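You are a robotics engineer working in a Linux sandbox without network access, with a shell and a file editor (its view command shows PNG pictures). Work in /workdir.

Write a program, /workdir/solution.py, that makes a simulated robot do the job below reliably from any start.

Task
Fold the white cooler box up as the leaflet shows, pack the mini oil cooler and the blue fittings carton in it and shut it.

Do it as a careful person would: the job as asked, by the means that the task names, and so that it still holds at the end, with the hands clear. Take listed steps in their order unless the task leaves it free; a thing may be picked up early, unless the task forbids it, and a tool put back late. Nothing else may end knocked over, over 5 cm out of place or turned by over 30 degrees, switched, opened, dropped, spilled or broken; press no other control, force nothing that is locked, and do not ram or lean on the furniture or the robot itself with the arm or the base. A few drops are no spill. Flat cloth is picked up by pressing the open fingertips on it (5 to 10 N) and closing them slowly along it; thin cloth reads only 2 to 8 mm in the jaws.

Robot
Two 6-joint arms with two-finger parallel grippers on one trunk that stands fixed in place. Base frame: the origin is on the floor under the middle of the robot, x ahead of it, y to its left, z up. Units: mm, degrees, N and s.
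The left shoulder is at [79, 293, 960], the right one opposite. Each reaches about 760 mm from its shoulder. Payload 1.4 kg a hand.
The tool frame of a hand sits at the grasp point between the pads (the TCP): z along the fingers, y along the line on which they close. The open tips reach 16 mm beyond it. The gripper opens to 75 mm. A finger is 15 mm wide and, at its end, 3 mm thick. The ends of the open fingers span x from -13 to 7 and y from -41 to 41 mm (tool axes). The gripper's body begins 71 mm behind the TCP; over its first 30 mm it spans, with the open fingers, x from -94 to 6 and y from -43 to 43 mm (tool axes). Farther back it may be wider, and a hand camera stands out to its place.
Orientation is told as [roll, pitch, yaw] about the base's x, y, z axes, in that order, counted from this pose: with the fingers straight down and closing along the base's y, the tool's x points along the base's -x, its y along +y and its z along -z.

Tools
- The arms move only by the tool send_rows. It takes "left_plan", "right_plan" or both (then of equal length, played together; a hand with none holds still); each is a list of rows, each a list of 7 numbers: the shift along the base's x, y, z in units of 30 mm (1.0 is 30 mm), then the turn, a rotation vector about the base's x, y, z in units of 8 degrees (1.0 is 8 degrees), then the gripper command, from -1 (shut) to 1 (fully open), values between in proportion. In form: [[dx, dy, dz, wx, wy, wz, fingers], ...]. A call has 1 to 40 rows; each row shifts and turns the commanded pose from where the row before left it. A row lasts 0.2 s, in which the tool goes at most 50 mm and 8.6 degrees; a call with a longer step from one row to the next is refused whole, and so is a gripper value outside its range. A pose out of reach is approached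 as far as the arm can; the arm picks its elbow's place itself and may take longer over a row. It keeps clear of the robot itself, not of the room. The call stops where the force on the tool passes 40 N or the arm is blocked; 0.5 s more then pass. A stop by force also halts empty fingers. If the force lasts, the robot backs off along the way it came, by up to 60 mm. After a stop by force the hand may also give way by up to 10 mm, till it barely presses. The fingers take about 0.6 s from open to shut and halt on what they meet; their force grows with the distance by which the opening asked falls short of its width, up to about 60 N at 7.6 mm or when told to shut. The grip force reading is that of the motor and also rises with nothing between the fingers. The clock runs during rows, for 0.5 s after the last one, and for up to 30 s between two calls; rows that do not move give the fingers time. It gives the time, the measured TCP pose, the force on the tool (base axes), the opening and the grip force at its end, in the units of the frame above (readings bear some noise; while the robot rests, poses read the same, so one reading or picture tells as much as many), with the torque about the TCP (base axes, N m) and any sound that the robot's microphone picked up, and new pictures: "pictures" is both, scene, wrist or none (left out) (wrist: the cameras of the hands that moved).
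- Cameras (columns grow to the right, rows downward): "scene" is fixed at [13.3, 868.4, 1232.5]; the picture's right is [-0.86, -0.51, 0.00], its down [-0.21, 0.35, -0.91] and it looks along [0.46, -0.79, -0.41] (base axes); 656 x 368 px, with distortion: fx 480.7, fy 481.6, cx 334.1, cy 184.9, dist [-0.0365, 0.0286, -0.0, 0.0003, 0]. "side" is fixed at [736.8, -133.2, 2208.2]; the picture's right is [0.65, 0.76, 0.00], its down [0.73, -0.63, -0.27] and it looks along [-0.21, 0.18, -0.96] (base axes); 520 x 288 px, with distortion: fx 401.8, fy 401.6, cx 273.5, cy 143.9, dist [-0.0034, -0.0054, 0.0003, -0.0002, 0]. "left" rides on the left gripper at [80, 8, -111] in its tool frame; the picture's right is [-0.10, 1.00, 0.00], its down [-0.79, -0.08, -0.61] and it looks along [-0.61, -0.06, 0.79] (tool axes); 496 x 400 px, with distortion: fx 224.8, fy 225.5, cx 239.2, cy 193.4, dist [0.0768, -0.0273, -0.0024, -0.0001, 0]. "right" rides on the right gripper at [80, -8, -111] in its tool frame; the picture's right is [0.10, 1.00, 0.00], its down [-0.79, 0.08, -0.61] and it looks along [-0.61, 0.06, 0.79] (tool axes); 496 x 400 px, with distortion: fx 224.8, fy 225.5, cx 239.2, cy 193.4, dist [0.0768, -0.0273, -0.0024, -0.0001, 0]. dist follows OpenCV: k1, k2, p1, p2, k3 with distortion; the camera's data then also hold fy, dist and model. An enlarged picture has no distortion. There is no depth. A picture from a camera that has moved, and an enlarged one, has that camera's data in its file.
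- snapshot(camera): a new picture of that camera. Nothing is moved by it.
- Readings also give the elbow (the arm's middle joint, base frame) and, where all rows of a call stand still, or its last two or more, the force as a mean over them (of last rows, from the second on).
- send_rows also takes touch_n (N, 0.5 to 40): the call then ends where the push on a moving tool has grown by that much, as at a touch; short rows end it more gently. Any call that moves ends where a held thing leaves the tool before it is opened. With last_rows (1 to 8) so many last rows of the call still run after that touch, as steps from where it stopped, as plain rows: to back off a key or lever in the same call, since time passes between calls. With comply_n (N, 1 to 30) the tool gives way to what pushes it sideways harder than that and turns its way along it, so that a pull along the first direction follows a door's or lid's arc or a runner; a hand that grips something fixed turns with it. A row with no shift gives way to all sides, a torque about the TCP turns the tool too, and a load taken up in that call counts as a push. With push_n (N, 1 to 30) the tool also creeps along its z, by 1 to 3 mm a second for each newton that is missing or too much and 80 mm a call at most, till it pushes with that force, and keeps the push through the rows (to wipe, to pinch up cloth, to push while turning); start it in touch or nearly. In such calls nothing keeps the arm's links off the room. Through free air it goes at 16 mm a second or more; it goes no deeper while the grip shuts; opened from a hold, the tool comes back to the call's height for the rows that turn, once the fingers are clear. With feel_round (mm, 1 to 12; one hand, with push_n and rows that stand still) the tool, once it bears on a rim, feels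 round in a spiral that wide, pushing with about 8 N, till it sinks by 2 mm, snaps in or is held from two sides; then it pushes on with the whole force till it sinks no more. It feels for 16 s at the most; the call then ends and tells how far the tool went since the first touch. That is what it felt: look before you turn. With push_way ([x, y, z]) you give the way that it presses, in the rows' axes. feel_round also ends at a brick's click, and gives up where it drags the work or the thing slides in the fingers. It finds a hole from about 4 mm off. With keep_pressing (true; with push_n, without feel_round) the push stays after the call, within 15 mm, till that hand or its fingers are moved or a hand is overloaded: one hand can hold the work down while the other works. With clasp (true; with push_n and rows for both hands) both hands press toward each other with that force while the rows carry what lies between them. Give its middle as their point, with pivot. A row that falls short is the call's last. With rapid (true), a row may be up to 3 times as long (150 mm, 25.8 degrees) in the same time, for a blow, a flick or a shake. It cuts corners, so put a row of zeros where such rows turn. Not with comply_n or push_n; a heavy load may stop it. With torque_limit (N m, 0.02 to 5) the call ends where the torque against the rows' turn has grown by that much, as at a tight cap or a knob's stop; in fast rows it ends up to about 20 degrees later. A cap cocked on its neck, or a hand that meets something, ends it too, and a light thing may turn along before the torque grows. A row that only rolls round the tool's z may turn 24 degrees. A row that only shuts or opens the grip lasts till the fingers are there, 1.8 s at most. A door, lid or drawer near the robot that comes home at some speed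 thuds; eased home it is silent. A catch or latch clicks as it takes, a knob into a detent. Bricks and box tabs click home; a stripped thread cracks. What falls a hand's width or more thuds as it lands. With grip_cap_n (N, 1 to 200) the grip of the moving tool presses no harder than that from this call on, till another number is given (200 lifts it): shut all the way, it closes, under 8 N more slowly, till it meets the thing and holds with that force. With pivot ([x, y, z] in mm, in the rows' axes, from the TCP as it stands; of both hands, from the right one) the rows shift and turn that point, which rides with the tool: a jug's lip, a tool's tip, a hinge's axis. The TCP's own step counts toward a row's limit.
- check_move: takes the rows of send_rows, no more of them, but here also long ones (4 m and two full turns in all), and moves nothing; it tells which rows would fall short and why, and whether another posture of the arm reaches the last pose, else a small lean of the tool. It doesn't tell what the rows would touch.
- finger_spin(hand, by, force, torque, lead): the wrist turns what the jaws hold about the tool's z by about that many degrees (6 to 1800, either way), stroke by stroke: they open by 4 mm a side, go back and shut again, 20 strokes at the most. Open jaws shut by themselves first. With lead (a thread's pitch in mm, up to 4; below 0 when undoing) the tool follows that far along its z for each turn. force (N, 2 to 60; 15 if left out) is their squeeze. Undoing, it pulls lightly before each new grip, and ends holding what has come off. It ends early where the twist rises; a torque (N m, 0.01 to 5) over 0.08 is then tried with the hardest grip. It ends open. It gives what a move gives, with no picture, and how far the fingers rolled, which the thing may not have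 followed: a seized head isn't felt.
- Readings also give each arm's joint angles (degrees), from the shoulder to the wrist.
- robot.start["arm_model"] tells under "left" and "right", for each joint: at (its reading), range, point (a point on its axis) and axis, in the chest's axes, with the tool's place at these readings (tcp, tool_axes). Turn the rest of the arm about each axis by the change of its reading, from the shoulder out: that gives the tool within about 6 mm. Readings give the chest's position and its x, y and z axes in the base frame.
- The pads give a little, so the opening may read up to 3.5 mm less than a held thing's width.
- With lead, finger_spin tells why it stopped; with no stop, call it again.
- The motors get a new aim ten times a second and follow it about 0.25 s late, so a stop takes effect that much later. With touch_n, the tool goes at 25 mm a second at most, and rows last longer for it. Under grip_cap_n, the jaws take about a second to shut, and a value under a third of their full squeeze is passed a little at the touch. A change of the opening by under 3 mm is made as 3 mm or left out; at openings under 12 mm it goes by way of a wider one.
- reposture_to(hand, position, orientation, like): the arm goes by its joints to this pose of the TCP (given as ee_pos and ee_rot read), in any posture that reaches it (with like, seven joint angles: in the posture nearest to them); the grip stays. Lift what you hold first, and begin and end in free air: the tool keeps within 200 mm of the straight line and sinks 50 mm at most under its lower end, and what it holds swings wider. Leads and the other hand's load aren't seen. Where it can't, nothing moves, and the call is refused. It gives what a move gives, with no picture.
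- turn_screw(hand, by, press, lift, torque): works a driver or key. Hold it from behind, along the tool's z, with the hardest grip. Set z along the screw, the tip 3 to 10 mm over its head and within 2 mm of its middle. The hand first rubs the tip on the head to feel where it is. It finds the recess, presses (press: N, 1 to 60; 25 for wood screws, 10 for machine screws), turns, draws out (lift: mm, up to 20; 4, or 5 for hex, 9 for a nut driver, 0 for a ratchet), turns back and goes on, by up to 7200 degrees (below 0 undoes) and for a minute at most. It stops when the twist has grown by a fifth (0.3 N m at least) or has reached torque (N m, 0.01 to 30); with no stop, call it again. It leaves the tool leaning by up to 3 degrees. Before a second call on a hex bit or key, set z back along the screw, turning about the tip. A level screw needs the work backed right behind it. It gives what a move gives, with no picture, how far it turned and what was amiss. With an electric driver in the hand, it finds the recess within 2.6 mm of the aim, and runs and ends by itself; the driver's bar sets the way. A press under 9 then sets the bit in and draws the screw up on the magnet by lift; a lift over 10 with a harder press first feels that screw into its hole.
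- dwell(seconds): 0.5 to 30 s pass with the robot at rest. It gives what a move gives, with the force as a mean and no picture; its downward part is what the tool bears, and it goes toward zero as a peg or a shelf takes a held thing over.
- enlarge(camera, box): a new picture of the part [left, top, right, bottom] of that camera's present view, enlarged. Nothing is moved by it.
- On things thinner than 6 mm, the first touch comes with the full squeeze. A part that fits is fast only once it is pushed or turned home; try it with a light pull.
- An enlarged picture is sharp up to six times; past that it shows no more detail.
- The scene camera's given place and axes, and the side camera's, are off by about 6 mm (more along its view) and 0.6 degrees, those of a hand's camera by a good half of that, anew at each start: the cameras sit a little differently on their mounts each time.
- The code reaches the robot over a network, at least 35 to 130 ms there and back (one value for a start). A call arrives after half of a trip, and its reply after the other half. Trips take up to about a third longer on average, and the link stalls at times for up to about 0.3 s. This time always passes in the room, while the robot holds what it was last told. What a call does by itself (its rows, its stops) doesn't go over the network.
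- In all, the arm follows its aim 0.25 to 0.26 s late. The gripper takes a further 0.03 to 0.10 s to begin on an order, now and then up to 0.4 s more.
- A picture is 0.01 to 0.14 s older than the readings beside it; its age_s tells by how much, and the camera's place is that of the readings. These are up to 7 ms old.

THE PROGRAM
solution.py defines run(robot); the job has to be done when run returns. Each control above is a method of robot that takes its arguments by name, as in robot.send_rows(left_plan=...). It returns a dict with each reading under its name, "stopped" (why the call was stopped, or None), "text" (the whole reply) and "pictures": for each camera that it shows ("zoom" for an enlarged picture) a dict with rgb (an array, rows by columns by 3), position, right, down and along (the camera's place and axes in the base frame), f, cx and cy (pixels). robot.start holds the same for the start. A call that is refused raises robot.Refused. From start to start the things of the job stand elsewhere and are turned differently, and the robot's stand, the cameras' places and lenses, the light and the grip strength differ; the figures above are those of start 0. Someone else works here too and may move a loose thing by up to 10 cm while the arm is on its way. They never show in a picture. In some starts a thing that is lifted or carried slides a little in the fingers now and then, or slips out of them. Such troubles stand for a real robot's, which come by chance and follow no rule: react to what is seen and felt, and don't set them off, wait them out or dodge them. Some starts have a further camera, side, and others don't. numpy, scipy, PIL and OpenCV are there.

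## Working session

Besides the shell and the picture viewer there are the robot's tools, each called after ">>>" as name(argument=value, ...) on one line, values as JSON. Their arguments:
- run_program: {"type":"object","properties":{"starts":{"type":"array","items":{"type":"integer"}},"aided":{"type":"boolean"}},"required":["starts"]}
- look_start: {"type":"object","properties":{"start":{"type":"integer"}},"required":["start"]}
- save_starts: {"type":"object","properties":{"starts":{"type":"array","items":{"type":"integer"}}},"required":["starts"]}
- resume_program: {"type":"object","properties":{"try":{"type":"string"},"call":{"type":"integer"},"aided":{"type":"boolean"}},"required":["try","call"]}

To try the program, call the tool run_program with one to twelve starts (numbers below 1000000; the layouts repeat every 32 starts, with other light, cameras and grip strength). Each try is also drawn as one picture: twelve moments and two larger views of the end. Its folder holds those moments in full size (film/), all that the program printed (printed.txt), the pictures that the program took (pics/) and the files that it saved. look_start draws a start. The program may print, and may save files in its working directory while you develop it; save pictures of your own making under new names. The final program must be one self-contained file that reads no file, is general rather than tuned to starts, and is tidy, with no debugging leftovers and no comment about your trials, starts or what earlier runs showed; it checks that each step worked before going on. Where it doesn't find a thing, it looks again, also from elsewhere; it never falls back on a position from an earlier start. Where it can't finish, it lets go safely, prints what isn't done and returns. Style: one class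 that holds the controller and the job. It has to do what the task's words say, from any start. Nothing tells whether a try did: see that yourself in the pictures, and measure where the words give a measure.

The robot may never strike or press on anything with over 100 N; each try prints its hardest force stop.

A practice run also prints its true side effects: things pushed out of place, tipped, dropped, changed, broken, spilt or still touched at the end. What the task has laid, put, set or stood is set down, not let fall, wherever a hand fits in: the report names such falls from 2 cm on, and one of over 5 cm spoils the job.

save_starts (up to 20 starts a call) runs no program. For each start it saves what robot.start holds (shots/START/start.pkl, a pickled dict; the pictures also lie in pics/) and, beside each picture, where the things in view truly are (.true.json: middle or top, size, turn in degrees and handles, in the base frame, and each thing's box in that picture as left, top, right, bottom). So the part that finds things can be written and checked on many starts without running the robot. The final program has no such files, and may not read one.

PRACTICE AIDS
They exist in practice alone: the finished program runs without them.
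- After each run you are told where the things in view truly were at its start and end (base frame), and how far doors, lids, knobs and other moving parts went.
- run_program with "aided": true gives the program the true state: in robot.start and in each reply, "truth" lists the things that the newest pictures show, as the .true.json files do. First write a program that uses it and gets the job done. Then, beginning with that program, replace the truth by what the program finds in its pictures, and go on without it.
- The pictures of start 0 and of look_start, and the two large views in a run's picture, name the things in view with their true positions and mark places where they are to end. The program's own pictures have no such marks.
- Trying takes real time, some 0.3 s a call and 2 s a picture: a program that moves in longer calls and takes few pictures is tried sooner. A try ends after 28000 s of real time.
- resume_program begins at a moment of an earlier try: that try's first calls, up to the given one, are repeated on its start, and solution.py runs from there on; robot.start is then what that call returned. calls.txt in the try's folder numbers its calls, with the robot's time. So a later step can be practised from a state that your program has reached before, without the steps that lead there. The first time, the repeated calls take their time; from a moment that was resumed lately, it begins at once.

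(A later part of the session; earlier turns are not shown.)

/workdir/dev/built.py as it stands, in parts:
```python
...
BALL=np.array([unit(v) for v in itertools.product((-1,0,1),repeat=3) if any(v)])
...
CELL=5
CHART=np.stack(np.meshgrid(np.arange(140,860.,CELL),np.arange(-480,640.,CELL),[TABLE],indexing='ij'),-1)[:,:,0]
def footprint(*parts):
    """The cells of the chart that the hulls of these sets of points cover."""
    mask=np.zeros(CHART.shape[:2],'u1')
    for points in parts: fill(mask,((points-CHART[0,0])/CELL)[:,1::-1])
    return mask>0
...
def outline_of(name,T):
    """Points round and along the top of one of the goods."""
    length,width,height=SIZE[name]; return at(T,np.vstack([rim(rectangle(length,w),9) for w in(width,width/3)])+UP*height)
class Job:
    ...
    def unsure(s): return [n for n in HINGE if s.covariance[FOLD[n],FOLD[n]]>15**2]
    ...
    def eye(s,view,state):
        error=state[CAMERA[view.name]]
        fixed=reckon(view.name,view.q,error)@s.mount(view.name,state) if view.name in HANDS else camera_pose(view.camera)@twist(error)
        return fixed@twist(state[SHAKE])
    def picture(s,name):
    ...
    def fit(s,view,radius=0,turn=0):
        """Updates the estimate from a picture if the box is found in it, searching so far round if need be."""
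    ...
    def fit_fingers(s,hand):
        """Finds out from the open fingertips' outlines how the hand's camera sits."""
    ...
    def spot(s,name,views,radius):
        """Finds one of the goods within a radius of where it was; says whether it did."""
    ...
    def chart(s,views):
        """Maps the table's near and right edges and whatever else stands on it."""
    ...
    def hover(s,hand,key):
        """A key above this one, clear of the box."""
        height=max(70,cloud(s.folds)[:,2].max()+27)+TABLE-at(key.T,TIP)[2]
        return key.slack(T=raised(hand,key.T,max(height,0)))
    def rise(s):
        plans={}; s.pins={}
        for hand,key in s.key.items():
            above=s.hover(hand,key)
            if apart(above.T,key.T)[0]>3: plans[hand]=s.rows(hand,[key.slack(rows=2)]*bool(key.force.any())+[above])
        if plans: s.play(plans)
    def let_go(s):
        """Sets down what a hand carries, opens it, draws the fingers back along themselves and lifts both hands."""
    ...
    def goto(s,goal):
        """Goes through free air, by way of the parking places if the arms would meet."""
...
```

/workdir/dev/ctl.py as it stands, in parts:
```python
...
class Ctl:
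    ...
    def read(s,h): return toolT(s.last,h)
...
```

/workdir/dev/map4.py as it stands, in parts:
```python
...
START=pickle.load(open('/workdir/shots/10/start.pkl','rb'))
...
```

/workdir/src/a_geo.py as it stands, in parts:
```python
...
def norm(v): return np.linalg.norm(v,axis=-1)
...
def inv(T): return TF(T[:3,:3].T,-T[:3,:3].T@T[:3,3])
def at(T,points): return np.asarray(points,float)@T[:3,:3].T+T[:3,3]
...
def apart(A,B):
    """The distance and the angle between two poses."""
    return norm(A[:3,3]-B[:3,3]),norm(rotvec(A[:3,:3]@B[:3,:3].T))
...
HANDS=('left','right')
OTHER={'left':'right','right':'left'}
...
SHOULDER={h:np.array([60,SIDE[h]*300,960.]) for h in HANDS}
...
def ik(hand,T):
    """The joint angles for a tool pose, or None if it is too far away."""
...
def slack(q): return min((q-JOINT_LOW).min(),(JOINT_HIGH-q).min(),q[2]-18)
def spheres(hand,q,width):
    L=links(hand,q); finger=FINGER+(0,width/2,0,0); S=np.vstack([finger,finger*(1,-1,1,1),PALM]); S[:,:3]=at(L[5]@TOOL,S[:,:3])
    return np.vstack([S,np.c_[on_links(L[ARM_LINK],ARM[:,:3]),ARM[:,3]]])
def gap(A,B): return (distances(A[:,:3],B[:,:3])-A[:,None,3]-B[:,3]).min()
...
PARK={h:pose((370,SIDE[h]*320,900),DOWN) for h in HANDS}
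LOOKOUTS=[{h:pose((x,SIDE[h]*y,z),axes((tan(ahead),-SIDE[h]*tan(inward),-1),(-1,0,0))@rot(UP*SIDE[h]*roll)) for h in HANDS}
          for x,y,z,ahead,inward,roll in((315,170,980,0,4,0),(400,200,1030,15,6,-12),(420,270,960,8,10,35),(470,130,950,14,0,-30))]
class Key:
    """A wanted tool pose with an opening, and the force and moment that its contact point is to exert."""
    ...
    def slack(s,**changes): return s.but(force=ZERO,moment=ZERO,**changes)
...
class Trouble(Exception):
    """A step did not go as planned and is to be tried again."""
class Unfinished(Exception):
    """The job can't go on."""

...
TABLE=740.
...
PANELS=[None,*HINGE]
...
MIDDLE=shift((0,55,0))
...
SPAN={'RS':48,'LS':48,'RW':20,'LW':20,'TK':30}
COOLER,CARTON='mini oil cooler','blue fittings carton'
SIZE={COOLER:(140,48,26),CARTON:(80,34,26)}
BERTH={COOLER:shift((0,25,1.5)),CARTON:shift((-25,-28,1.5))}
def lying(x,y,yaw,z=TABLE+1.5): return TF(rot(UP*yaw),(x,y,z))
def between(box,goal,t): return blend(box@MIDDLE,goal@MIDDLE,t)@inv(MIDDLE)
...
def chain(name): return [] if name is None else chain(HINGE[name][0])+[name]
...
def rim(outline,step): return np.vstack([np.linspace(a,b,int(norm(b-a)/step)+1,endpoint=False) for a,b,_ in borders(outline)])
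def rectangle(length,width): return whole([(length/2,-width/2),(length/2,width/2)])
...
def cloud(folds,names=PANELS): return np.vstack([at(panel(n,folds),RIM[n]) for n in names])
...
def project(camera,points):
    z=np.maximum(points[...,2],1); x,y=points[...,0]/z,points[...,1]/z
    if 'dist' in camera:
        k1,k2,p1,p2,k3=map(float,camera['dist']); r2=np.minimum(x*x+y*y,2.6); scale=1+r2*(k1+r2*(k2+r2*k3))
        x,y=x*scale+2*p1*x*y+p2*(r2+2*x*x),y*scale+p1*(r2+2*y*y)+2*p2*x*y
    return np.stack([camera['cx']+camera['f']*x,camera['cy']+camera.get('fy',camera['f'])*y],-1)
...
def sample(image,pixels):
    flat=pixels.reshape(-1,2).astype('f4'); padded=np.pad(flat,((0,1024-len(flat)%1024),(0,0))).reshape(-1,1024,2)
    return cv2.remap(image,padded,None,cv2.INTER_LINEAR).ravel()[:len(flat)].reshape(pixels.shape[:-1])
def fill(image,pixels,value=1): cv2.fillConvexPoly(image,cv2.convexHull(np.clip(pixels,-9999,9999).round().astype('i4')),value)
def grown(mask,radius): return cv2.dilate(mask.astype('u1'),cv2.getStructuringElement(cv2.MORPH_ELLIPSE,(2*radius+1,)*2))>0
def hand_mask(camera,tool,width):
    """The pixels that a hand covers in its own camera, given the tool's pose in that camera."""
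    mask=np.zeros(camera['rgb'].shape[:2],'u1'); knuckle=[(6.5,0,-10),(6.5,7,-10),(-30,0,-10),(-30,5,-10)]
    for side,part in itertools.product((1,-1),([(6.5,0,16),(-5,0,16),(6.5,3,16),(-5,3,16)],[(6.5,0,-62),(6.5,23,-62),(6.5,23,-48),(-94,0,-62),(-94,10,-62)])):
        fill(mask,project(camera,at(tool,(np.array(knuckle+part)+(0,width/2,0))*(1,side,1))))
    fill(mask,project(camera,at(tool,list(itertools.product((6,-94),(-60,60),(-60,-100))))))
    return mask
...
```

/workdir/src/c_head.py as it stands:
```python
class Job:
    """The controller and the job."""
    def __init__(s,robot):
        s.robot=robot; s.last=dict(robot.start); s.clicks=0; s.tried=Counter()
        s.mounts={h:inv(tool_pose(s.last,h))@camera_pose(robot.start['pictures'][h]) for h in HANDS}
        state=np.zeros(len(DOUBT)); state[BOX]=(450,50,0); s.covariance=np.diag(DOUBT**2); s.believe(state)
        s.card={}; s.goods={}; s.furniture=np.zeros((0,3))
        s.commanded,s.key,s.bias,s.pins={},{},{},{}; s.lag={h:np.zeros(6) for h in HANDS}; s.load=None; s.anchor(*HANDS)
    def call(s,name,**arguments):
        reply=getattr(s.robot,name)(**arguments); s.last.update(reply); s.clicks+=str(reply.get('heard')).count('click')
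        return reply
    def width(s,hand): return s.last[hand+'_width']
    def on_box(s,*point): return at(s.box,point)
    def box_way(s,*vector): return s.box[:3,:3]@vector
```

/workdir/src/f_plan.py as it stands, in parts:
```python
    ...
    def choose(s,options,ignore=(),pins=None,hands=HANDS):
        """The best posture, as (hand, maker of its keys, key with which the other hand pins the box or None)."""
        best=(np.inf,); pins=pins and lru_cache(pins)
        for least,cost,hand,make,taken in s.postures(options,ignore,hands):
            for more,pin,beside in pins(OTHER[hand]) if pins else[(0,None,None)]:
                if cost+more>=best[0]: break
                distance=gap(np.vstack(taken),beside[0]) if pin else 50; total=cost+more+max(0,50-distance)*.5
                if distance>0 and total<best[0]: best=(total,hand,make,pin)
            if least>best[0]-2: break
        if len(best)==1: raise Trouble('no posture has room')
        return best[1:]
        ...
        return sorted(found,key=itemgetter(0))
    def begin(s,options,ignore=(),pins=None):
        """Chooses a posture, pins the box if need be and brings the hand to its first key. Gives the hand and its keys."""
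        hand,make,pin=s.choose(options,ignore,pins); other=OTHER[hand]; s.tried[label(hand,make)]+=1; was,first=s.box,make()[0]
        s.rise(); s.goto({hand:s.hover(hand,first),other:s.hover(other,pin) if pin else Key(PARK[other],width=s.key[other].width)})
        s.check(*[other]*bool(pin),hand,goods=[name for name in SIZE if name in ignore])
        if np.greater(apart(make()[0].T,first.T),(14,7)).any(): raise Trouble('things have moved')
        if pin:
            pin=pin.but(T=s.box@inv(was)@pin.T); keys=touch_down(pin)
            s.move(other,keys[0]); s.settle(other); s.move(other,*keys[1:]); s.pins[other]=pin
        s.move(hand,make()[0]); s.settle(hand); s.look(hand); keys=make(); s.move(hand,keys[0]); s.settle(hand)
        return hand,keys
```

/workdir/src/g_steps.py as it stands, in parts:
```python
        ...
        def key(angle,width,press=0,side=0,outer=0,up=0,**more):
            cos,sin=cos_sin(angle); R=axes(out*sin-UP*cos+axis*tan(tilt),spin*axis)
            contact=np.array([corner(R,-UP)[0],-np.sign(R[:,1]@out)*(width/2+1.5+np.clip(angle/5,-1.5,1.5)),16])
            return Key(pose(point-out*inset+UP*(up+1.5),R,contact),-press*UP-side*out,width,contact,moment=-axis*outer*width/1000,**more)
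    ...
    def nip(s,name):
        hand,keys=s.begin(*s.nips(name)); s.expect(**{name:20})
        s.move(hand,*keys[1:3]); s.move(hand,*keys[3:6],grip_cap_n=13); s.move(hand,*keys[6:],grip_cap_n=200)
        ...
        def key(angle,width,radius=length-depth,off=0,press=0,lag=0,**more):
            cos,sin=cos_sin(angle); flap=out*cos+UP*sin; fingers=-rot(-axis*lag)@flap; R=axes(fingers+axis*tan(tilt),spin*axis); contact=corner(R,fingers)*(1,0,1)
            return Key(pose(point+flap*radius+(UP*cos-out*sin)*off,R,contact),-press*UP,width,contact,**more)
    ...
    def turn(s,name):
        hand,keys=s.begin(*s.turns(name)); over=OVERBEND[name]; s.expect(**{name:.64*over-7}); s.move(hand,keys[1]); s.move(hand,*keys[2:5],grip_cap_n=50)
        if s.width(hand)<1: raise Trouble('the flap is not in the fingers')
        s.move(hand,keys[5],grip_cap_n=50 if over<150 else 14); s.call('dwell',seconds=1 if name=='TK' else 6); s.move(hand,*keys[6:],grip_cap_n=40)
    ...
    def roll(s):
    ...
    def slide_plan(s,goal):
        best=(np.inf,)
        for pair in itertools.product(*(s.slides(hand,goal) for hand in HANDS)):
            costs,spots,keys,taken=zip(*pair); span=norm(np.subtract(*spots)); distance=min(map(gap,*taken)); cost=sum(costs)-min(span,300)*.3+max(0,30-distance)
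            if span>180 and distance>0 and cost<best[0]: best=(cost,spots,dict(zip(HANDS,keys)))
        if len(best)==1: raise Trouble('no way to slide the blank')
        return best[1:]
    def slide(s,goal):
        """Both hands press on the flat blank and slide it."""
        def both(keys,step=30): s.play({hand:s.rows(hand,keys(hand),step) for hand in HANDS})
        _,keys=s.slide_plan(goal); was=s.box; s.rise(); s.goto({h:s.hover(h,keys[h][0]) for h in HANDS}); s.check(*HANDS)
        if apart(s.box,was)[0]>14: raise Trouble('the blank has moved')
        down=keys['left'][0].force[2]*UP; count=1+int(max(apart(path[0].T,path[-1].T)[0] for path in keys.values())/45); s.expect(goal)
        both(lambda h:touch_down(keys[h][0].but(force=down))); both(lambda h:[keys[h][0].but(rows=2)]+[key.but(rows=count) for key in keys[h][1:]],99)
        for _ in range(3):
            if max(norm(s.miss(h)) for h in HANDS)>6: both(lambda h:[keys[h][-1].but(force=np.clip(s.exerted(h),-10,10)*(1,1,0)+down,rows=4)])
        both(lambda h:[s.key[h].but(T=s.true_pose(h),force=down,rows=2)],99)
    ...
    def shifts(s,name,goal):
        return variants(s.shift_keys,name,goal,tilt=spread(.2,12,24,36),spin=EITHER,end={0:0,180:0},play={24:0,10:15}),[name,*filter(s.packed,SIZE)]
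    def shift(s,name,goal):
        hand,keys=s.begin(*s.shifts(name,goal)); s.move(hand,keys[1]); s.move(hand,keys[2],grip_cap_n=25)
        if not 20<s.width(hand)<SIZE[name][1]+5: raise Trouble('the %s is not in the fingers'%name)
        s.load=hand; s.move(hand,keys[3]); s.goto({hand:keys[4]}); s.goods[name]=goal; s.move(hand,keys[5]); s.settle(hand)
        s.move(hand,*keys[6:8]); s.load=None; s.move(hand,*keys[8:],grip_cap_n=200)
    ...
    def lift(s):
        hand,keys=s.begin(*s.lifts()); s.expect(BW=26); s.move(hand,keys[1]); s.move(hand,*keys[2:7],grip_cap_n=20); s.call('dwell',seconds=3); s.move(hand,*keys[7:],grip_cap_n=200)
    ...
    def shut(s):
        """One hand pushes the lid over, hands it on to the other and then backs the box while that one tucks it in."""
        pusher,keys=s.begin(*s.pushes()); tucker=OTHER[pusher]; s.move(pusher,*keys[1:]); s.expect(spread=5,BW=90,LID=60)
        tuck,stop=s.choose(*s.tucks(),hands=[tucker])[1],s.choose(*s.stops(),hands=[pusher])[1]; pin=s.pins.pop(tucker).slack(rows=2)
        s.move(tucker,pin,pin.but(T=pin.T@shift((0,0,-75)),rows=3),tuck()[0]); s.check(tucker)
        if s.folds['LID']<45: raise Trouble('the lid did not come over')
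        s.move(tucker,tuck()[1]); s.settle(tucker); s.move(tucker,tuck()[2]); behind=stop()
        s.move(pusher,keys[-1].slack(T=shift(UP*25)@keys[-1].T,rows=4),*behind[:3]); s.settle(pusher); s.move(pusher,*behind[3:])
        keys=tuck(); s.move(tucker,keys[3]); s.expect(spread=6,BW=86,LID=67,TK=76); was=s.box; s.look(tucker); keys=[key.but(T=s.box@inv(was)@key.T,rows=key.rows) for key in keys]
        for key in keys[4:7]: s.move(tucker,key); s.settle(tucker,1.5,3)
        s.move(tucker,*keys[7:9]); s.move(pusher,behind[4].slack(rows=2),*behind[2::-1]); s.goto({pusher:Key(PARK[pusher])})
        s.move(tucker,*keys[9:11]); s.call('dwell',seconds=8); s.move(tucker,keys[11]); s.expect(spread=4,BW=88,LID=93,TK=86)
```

View /tmp/m.png

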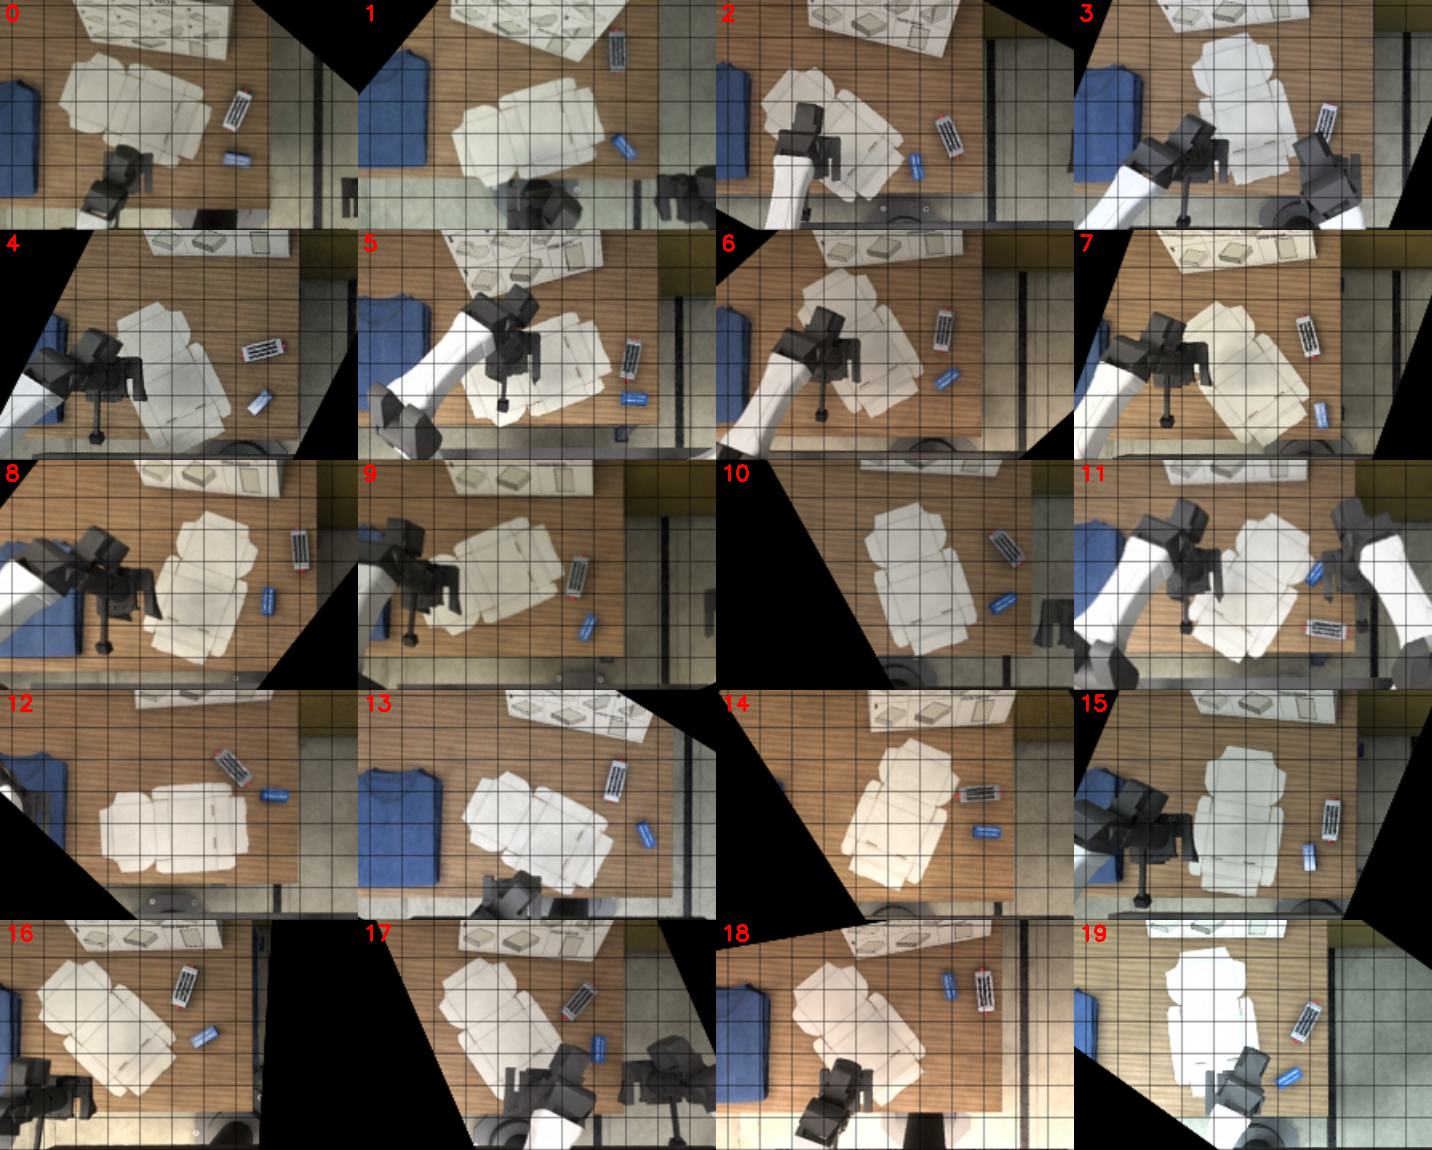

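```bash
cd /workdir; export OMP_NUM_THREADS=1; cat > src/h_job.py <<'E'

    # ---- Keeping track

    def look(s,*hands,search=(120,40)):
        """Takes a picture with each of these hands; gives the pictures, each of which tells whether it shows the box."""
        views=[s.picture(hand) for hand in hands]
        for view in views: view.found=s.fit(view,*search)
        return views
    def lookouts(s):
        """Takes the open hands to one lookout after another."""
        for poses in LOOKOUTS: s.rise(); s.goto({h:s.hover(h,Key(poses[h],width=75)) for h in HANDS}); yield
    def survey(s):
        """Finds the blank, the goods and the free part of the table."""
        views,unfitted=[],HANDS
        for _ in s.lookouts():
            unfitted=[hand for hand in unfitted if not s.fit_fingers(hand)]
            for hand in HANDS: views+=s.look(hand,search=(120,40) if any(view.found for view in views) else(280,180))
        if not any(view.found for view in views): raise Unfinished('find the blank')
        for view in views: view.eye=s.eye(view,s.state)
        for name in SIZE:
            if not s.spot(name,views,380): raise Unfinished('find the '+name)
        s.chart(views)
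    def check(s,*hands,goods=()):
        """Makes sure that the box, or else these goods, are still to be seen near where they were."""
        views=s.look(*hands,search=(0,0) if goods else(120,40))
        if not(all(s.spot(name,views,12) or s.spot(name,views,120) for name in goods) if goods else any(view.found for view in views)):
            s.missing.update(goods); raise Trouble('something is not where it was')
    def review(s):
        """Looks, from the lookouts too if need be, until it is known where things are and how the flaps stand."""
        s.rise(); found=False
        for i,_ in enumerate(itertools.chain([None],s.lookouts())):
            views=s.look(*(h for h in HANDS if i or norm((s.key[h].T-PARK[h])[:2,3])>5)); found|=any(view.found for view in views)
            s.missing={name for name in s.missing if not(s.spot(name,views,15) or s.spot(name,views,380 if i else 120))}
            if found and not s.missing and not s.unsure(): return
        if s.missing or not found: raise Unfinished('find the '+(min(s.missing) if found else 'box'))
    def until(s,what,done,step,places=None,tries=6):
        """Repeats a step until what it is for is seen to be done. Where it has no room, the box is brought to another place."""
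        for _ in range(tries):
            if done(): return
            try: step()
            except NoRoom:
                if places: s.bring(places); continue
            except Trouble: s.let_go()
            s.review()
        if not done(): raise Unfinished(what)

    # ---- Making room

    def swept(s,*stops):
        """The cells of the chart that the box covers on its way through these poses."""
        parts=[cloud(s.folds,[name]) for name in PANELS]; poses=[between(a,b,t) for a,b in zip((s.box,*stops),stops) for t in np.linspace(0,1,7)]
        return footprint(*(at(T,part) for T in poses for part in parts))
    def in_the_way(s,name,area): return not s.packed(name) and(footprint(outline_of(name,s.goods[name]))&area).any()
    def route(s,places):
        """The best of these places for the box, the stops on a way there that keeps off the furniture, and the room that this takes."""
        best=(np.inf,)
        for place,detour in itertools.product(places,((0,0,0),(-45,0,0),(-45,-45,0),(0,-45,0))):
            goal=lying(*place); stops=[shift(detour)@between(s.box,goal,.5)]*any(detour)+[goal]; swept=s.swept(*stops); area=grown(swept,6)
            cost=np.dot(apart(s.box@MIDDLE,goal@MIDDLE),(1,3))+2*norm(detour)+400*s.tried[place]+150*sum(s.in_the_way(name,area) for name in SIZE)
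            cost+=5*(grown(swept,4)&s.blocked).sum()+50*(swept&s.blocked).sum()
            if cost<best[0]: best=(cost,place,stops,area)
        return best[1:]
    def park(s,name,area):
        """Puts one of the goods down on the table, off an area of the chart."""
        others=footprint(*(outline_of(n,T) for n,T in s.goods.items() if n!=name)); rated=[]
        free=~(area|grown(s.blocked|others,6))&(CHART[...,:2]>s.edges+10).all(2); distance=cv2.distanceTransform(free.astype('u1'),cv2.DIST_L2,3)*CELL
        for x,y,yaw in itertools.product(range(300,660,20),range(-340,200,20),range(-60,120,30)):
            goal=lying(x,y,yaw,TABLE); cells=((at(goal,rim(rectangle(*SIZE[name][:2]),30))-CHART[0,0])/CELL).round().astype(int); room=distance[cells[:,0],cells[:,1]].min()
            reach=goal[:3,3]-SHOULDER['right']
            if room>0: rated.append((.3*max(norm(reach[:2]),450)+.05*abs(reach@goal[:3,1])+.05*apart(goal,s.goods[name])[0]-min(room,40),goal))
        for _,goal in sorted(rated,key=itemgetter(0))[:120:4]:
            with suppress(NoRoom): return s.shift(name,goal)
        raise NoRoom
    def advance(s,goal):
        """Takes the box as far towards a goal as one hold allows."""
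        flat=max(s.folds['RS'],s.folds['LS'])<60; parts=1+int(np.divide(apart(s.box@MIDDLE,goal@MIDDLE),(170,42)).max()) if flat else 1
        for more in(1,2,4):
            with suppress(NoRoom): return(s.slide if flat else s.carry)(between(s.box,goal,1/parts/more))
        raise NoRoom
    def lies_at(s,goal): return np.less(apart(s.box@MIDDLE,goal@MIDDLE),(14,4)).all()
    def bring(s,places):
        place,stops,area=s.route(places); s.tried[place]+=1
        for name in SIZE: s.until('move the %s aside'%name,lambda:not s.in_the_way(name,area),partial(s.park,name,area))
        for stop in stops: s.until('move the box',partial(s.lies_at,stop),partial(s.advance,stop),tries=9)

    # ---- The job

    def stand(s,name,least,places):
        s.until('fold the flap '+name,lambda:s.folds[name]>=least,lambda:s.nip(name) if s.folds[name]<10 else s.turn(name),places)
    def packed(s,name):
        """Whether one of the goods lies within the walls, with room for the lid's flaps round it."""
        outline=outline_of(name,inv(s.box)@s.goods[name])
        return s.folds['FW']>80 and(abs(outline[:,:2]-(0,3))<(80,56)).all()
    def is_shut(s): return s.folds['BW']+s.folds['LID']>175
    def work(s):
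        s.survey(); s.bring(FOR_SIDES)
        for name in('RS','LS'): s.stand(name,82,FOR_SIDES)
        s.bring(FOR_FRONT)
        for name in('RF','LF','LB','RB'): s.until('fold the ear '+name,lambda:s.folds[name]>=70,partial(s.ear,name),FOR_FRONT)
        s.until('lock the front wall',lambda:s.clicks>=2,lambda:s.nip('IW') if s.folds['IW']+s.folds['WT']<9 else s.roll(),FOR_FRONT)
        for name in SIZE: s.until('pack the '+name,partial(s.packed,name),lambda:s.shift(name,s.box@BERTH[name]),FOR_FRONT)
        s.bring(FOR_WINGS)
        for name,least in(('RW',87),('LW',87),('TK',42)): s.stand(name,least,FOR_WINGS)
        s.bring(FOR_LID)
        s.until('shut the lid',s.is_shut,lambda:s.lift() if s.folds['BW']<15 else s.shut(),FOR_LID)
        s.goto({h:Key(PARK[h],width=75) for h in HANDS})
def run(robot):
    job=Job(robot)
    try: job.work()
    except(Trouble,Unfinished,robot.Refused) as why: job.let_go(); print('Not done: could not',why)
E
python3 - <<'E'
p='/workdir/src/a_geo.py'; t=open(p).read()
t=t.replace('class Unfinished(','class NoRoom(Trouble):\n    """No posture has room for a step."""\nclass Unfinished(')
t=t.replace("COOLER,CARTON=","""# Places (x, y, yaw) of the box at which the arms reach what each part of the job needs.
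FOR_SIDES=[(400,-25,-46),(420,10,-48),(428,55,-44),(395,70,-77),(405,105,-75),(412,145,-61),(362,20,-90),(370,235,-90)]
FOR_FRONT=[(370,y,yaw) for y,yaw in((15,0),(55,0),(95,-5),(140,-10),(180,-15))]
FOR_WINGS=[(520,-25,46),(535,25,53),(528,70,54),(535,110,58)]
FOR_LID=[(410,10,10),(410,50,10)]
COOLER,CARTON=""")
t=t.replace("((315,170,980,0,4,0),(400,200,1030,15,6,-12),(420,270,960,8,10,35),(470,130,950,14,0,-30))","((315,170,980,0,4,0),(330,170,980,0,-4,-70),(400,200,1030,15,6,-12),(380,290,970,4,6,50))")
open(p,'w').write(t)
p='/workdir/src/f_plan.py'; t=open(p).read()
t=t.replace("raise Trouble('no posture has room')","raise NoRoom").replace("other:s.hover(other,pin) if pin else Key(PARK[other],width=s.key[other].width)","other:s.hover(other,pin or Key(PARK[other],width=s.key[other].width))")
t=t.replace("def begin(s,options,ignore=(),pins=None):","def begin(s,options,ignore=(),pins=None,goods=()):").replace("goods=[name for name in SIZE if name in ignore]","goods=goods").replace("s.look(hand); keys","s.look(hand,search=(0,0)); keys")
open(p,'w').write(t)
p='/workdir/src/g_steps.py'; t=open(p).read()
t=t.replace("raise Trouble('no way to slide the blank')","raise NoRoom").replace("s.begin(*s.shifts(name,goal)); s.move","s.begin(*s.shifts(name,goal),goods=[name]); s.missing.add(name); s.move").replace("was=s.box; s.look(tucker);","was=s.box; s.look(tucker,search=(0,0));")
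t=t.replace("_,keys=s.slide_plan(goal); was","spots,keys=s.slide_plan(goal); s.tried.update(zip(HANDS,spots)); was")
open(p,'w').write(t)
p='/workdir/src/c_head.py'; t=open(p).read()
t=t.replace("s.goods={};","s.goods={}; s.missing=set();")
open(p,'w').write(t)
E
cat > /tmp/c.py <<'E'
import sys; sys.path.insert(0,'/workdir/dev')
from map4 import *
s=job(400,0,0); ims=[]; tot=0
for P in LOOKOUTS:
    m=[]
    for h in HANDS:
        q=ik(h,P[h]); cam=START['pictures'][h]; eye=P[h]@s.mounts[h]; hid=hand_mask(cam,inv(s.mounts[h]),75); o=OTHER[h]; arm=spheres(o,ik(o,P[o]),75)
        for c,r in zip(at(inv(eye),arm[:,:3]),arm[:,3]):
            if c[2]>r: fill(hid,project(cam,c+r*BALL))
        m.append(sample((~grown(hid,5)).astype('f4'),project(cam,at(inv(eye),CHART)))>.5)
    print(q.round(),slack(q),gap(*(spheres(h,ik(h,P[h]),75) for h in HANDS))); tot=tot+m[0]*1+m[1]; ims.append(np.dstack([m[0],m[1],m[0]*0])*200)
ims.append(np.dstack([tot*40]*3))
for im in ims: im[12::20]=im[:,16::20]=90
cv2.imwrite('/tmp/m.png',np.hstack([i[::-1,::-1] for i in ims]).clip(0,255).astype('u1'))
E
python3 /tmp/c.py
```

```text
[21. 10. 90. 78. 86. 21.] 9.551937158934791 207.74170502209975
[20.  7. 93. 81. 94. 90.] 6.6114477525428015 120.26864318038031
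[12. 13. 75. 76. 87. 25.] 11.68992006086215 284.69551202836027
[  4.  13.  88.  75.  84. -45.] 13.284441480703904 412.6856013394459
```

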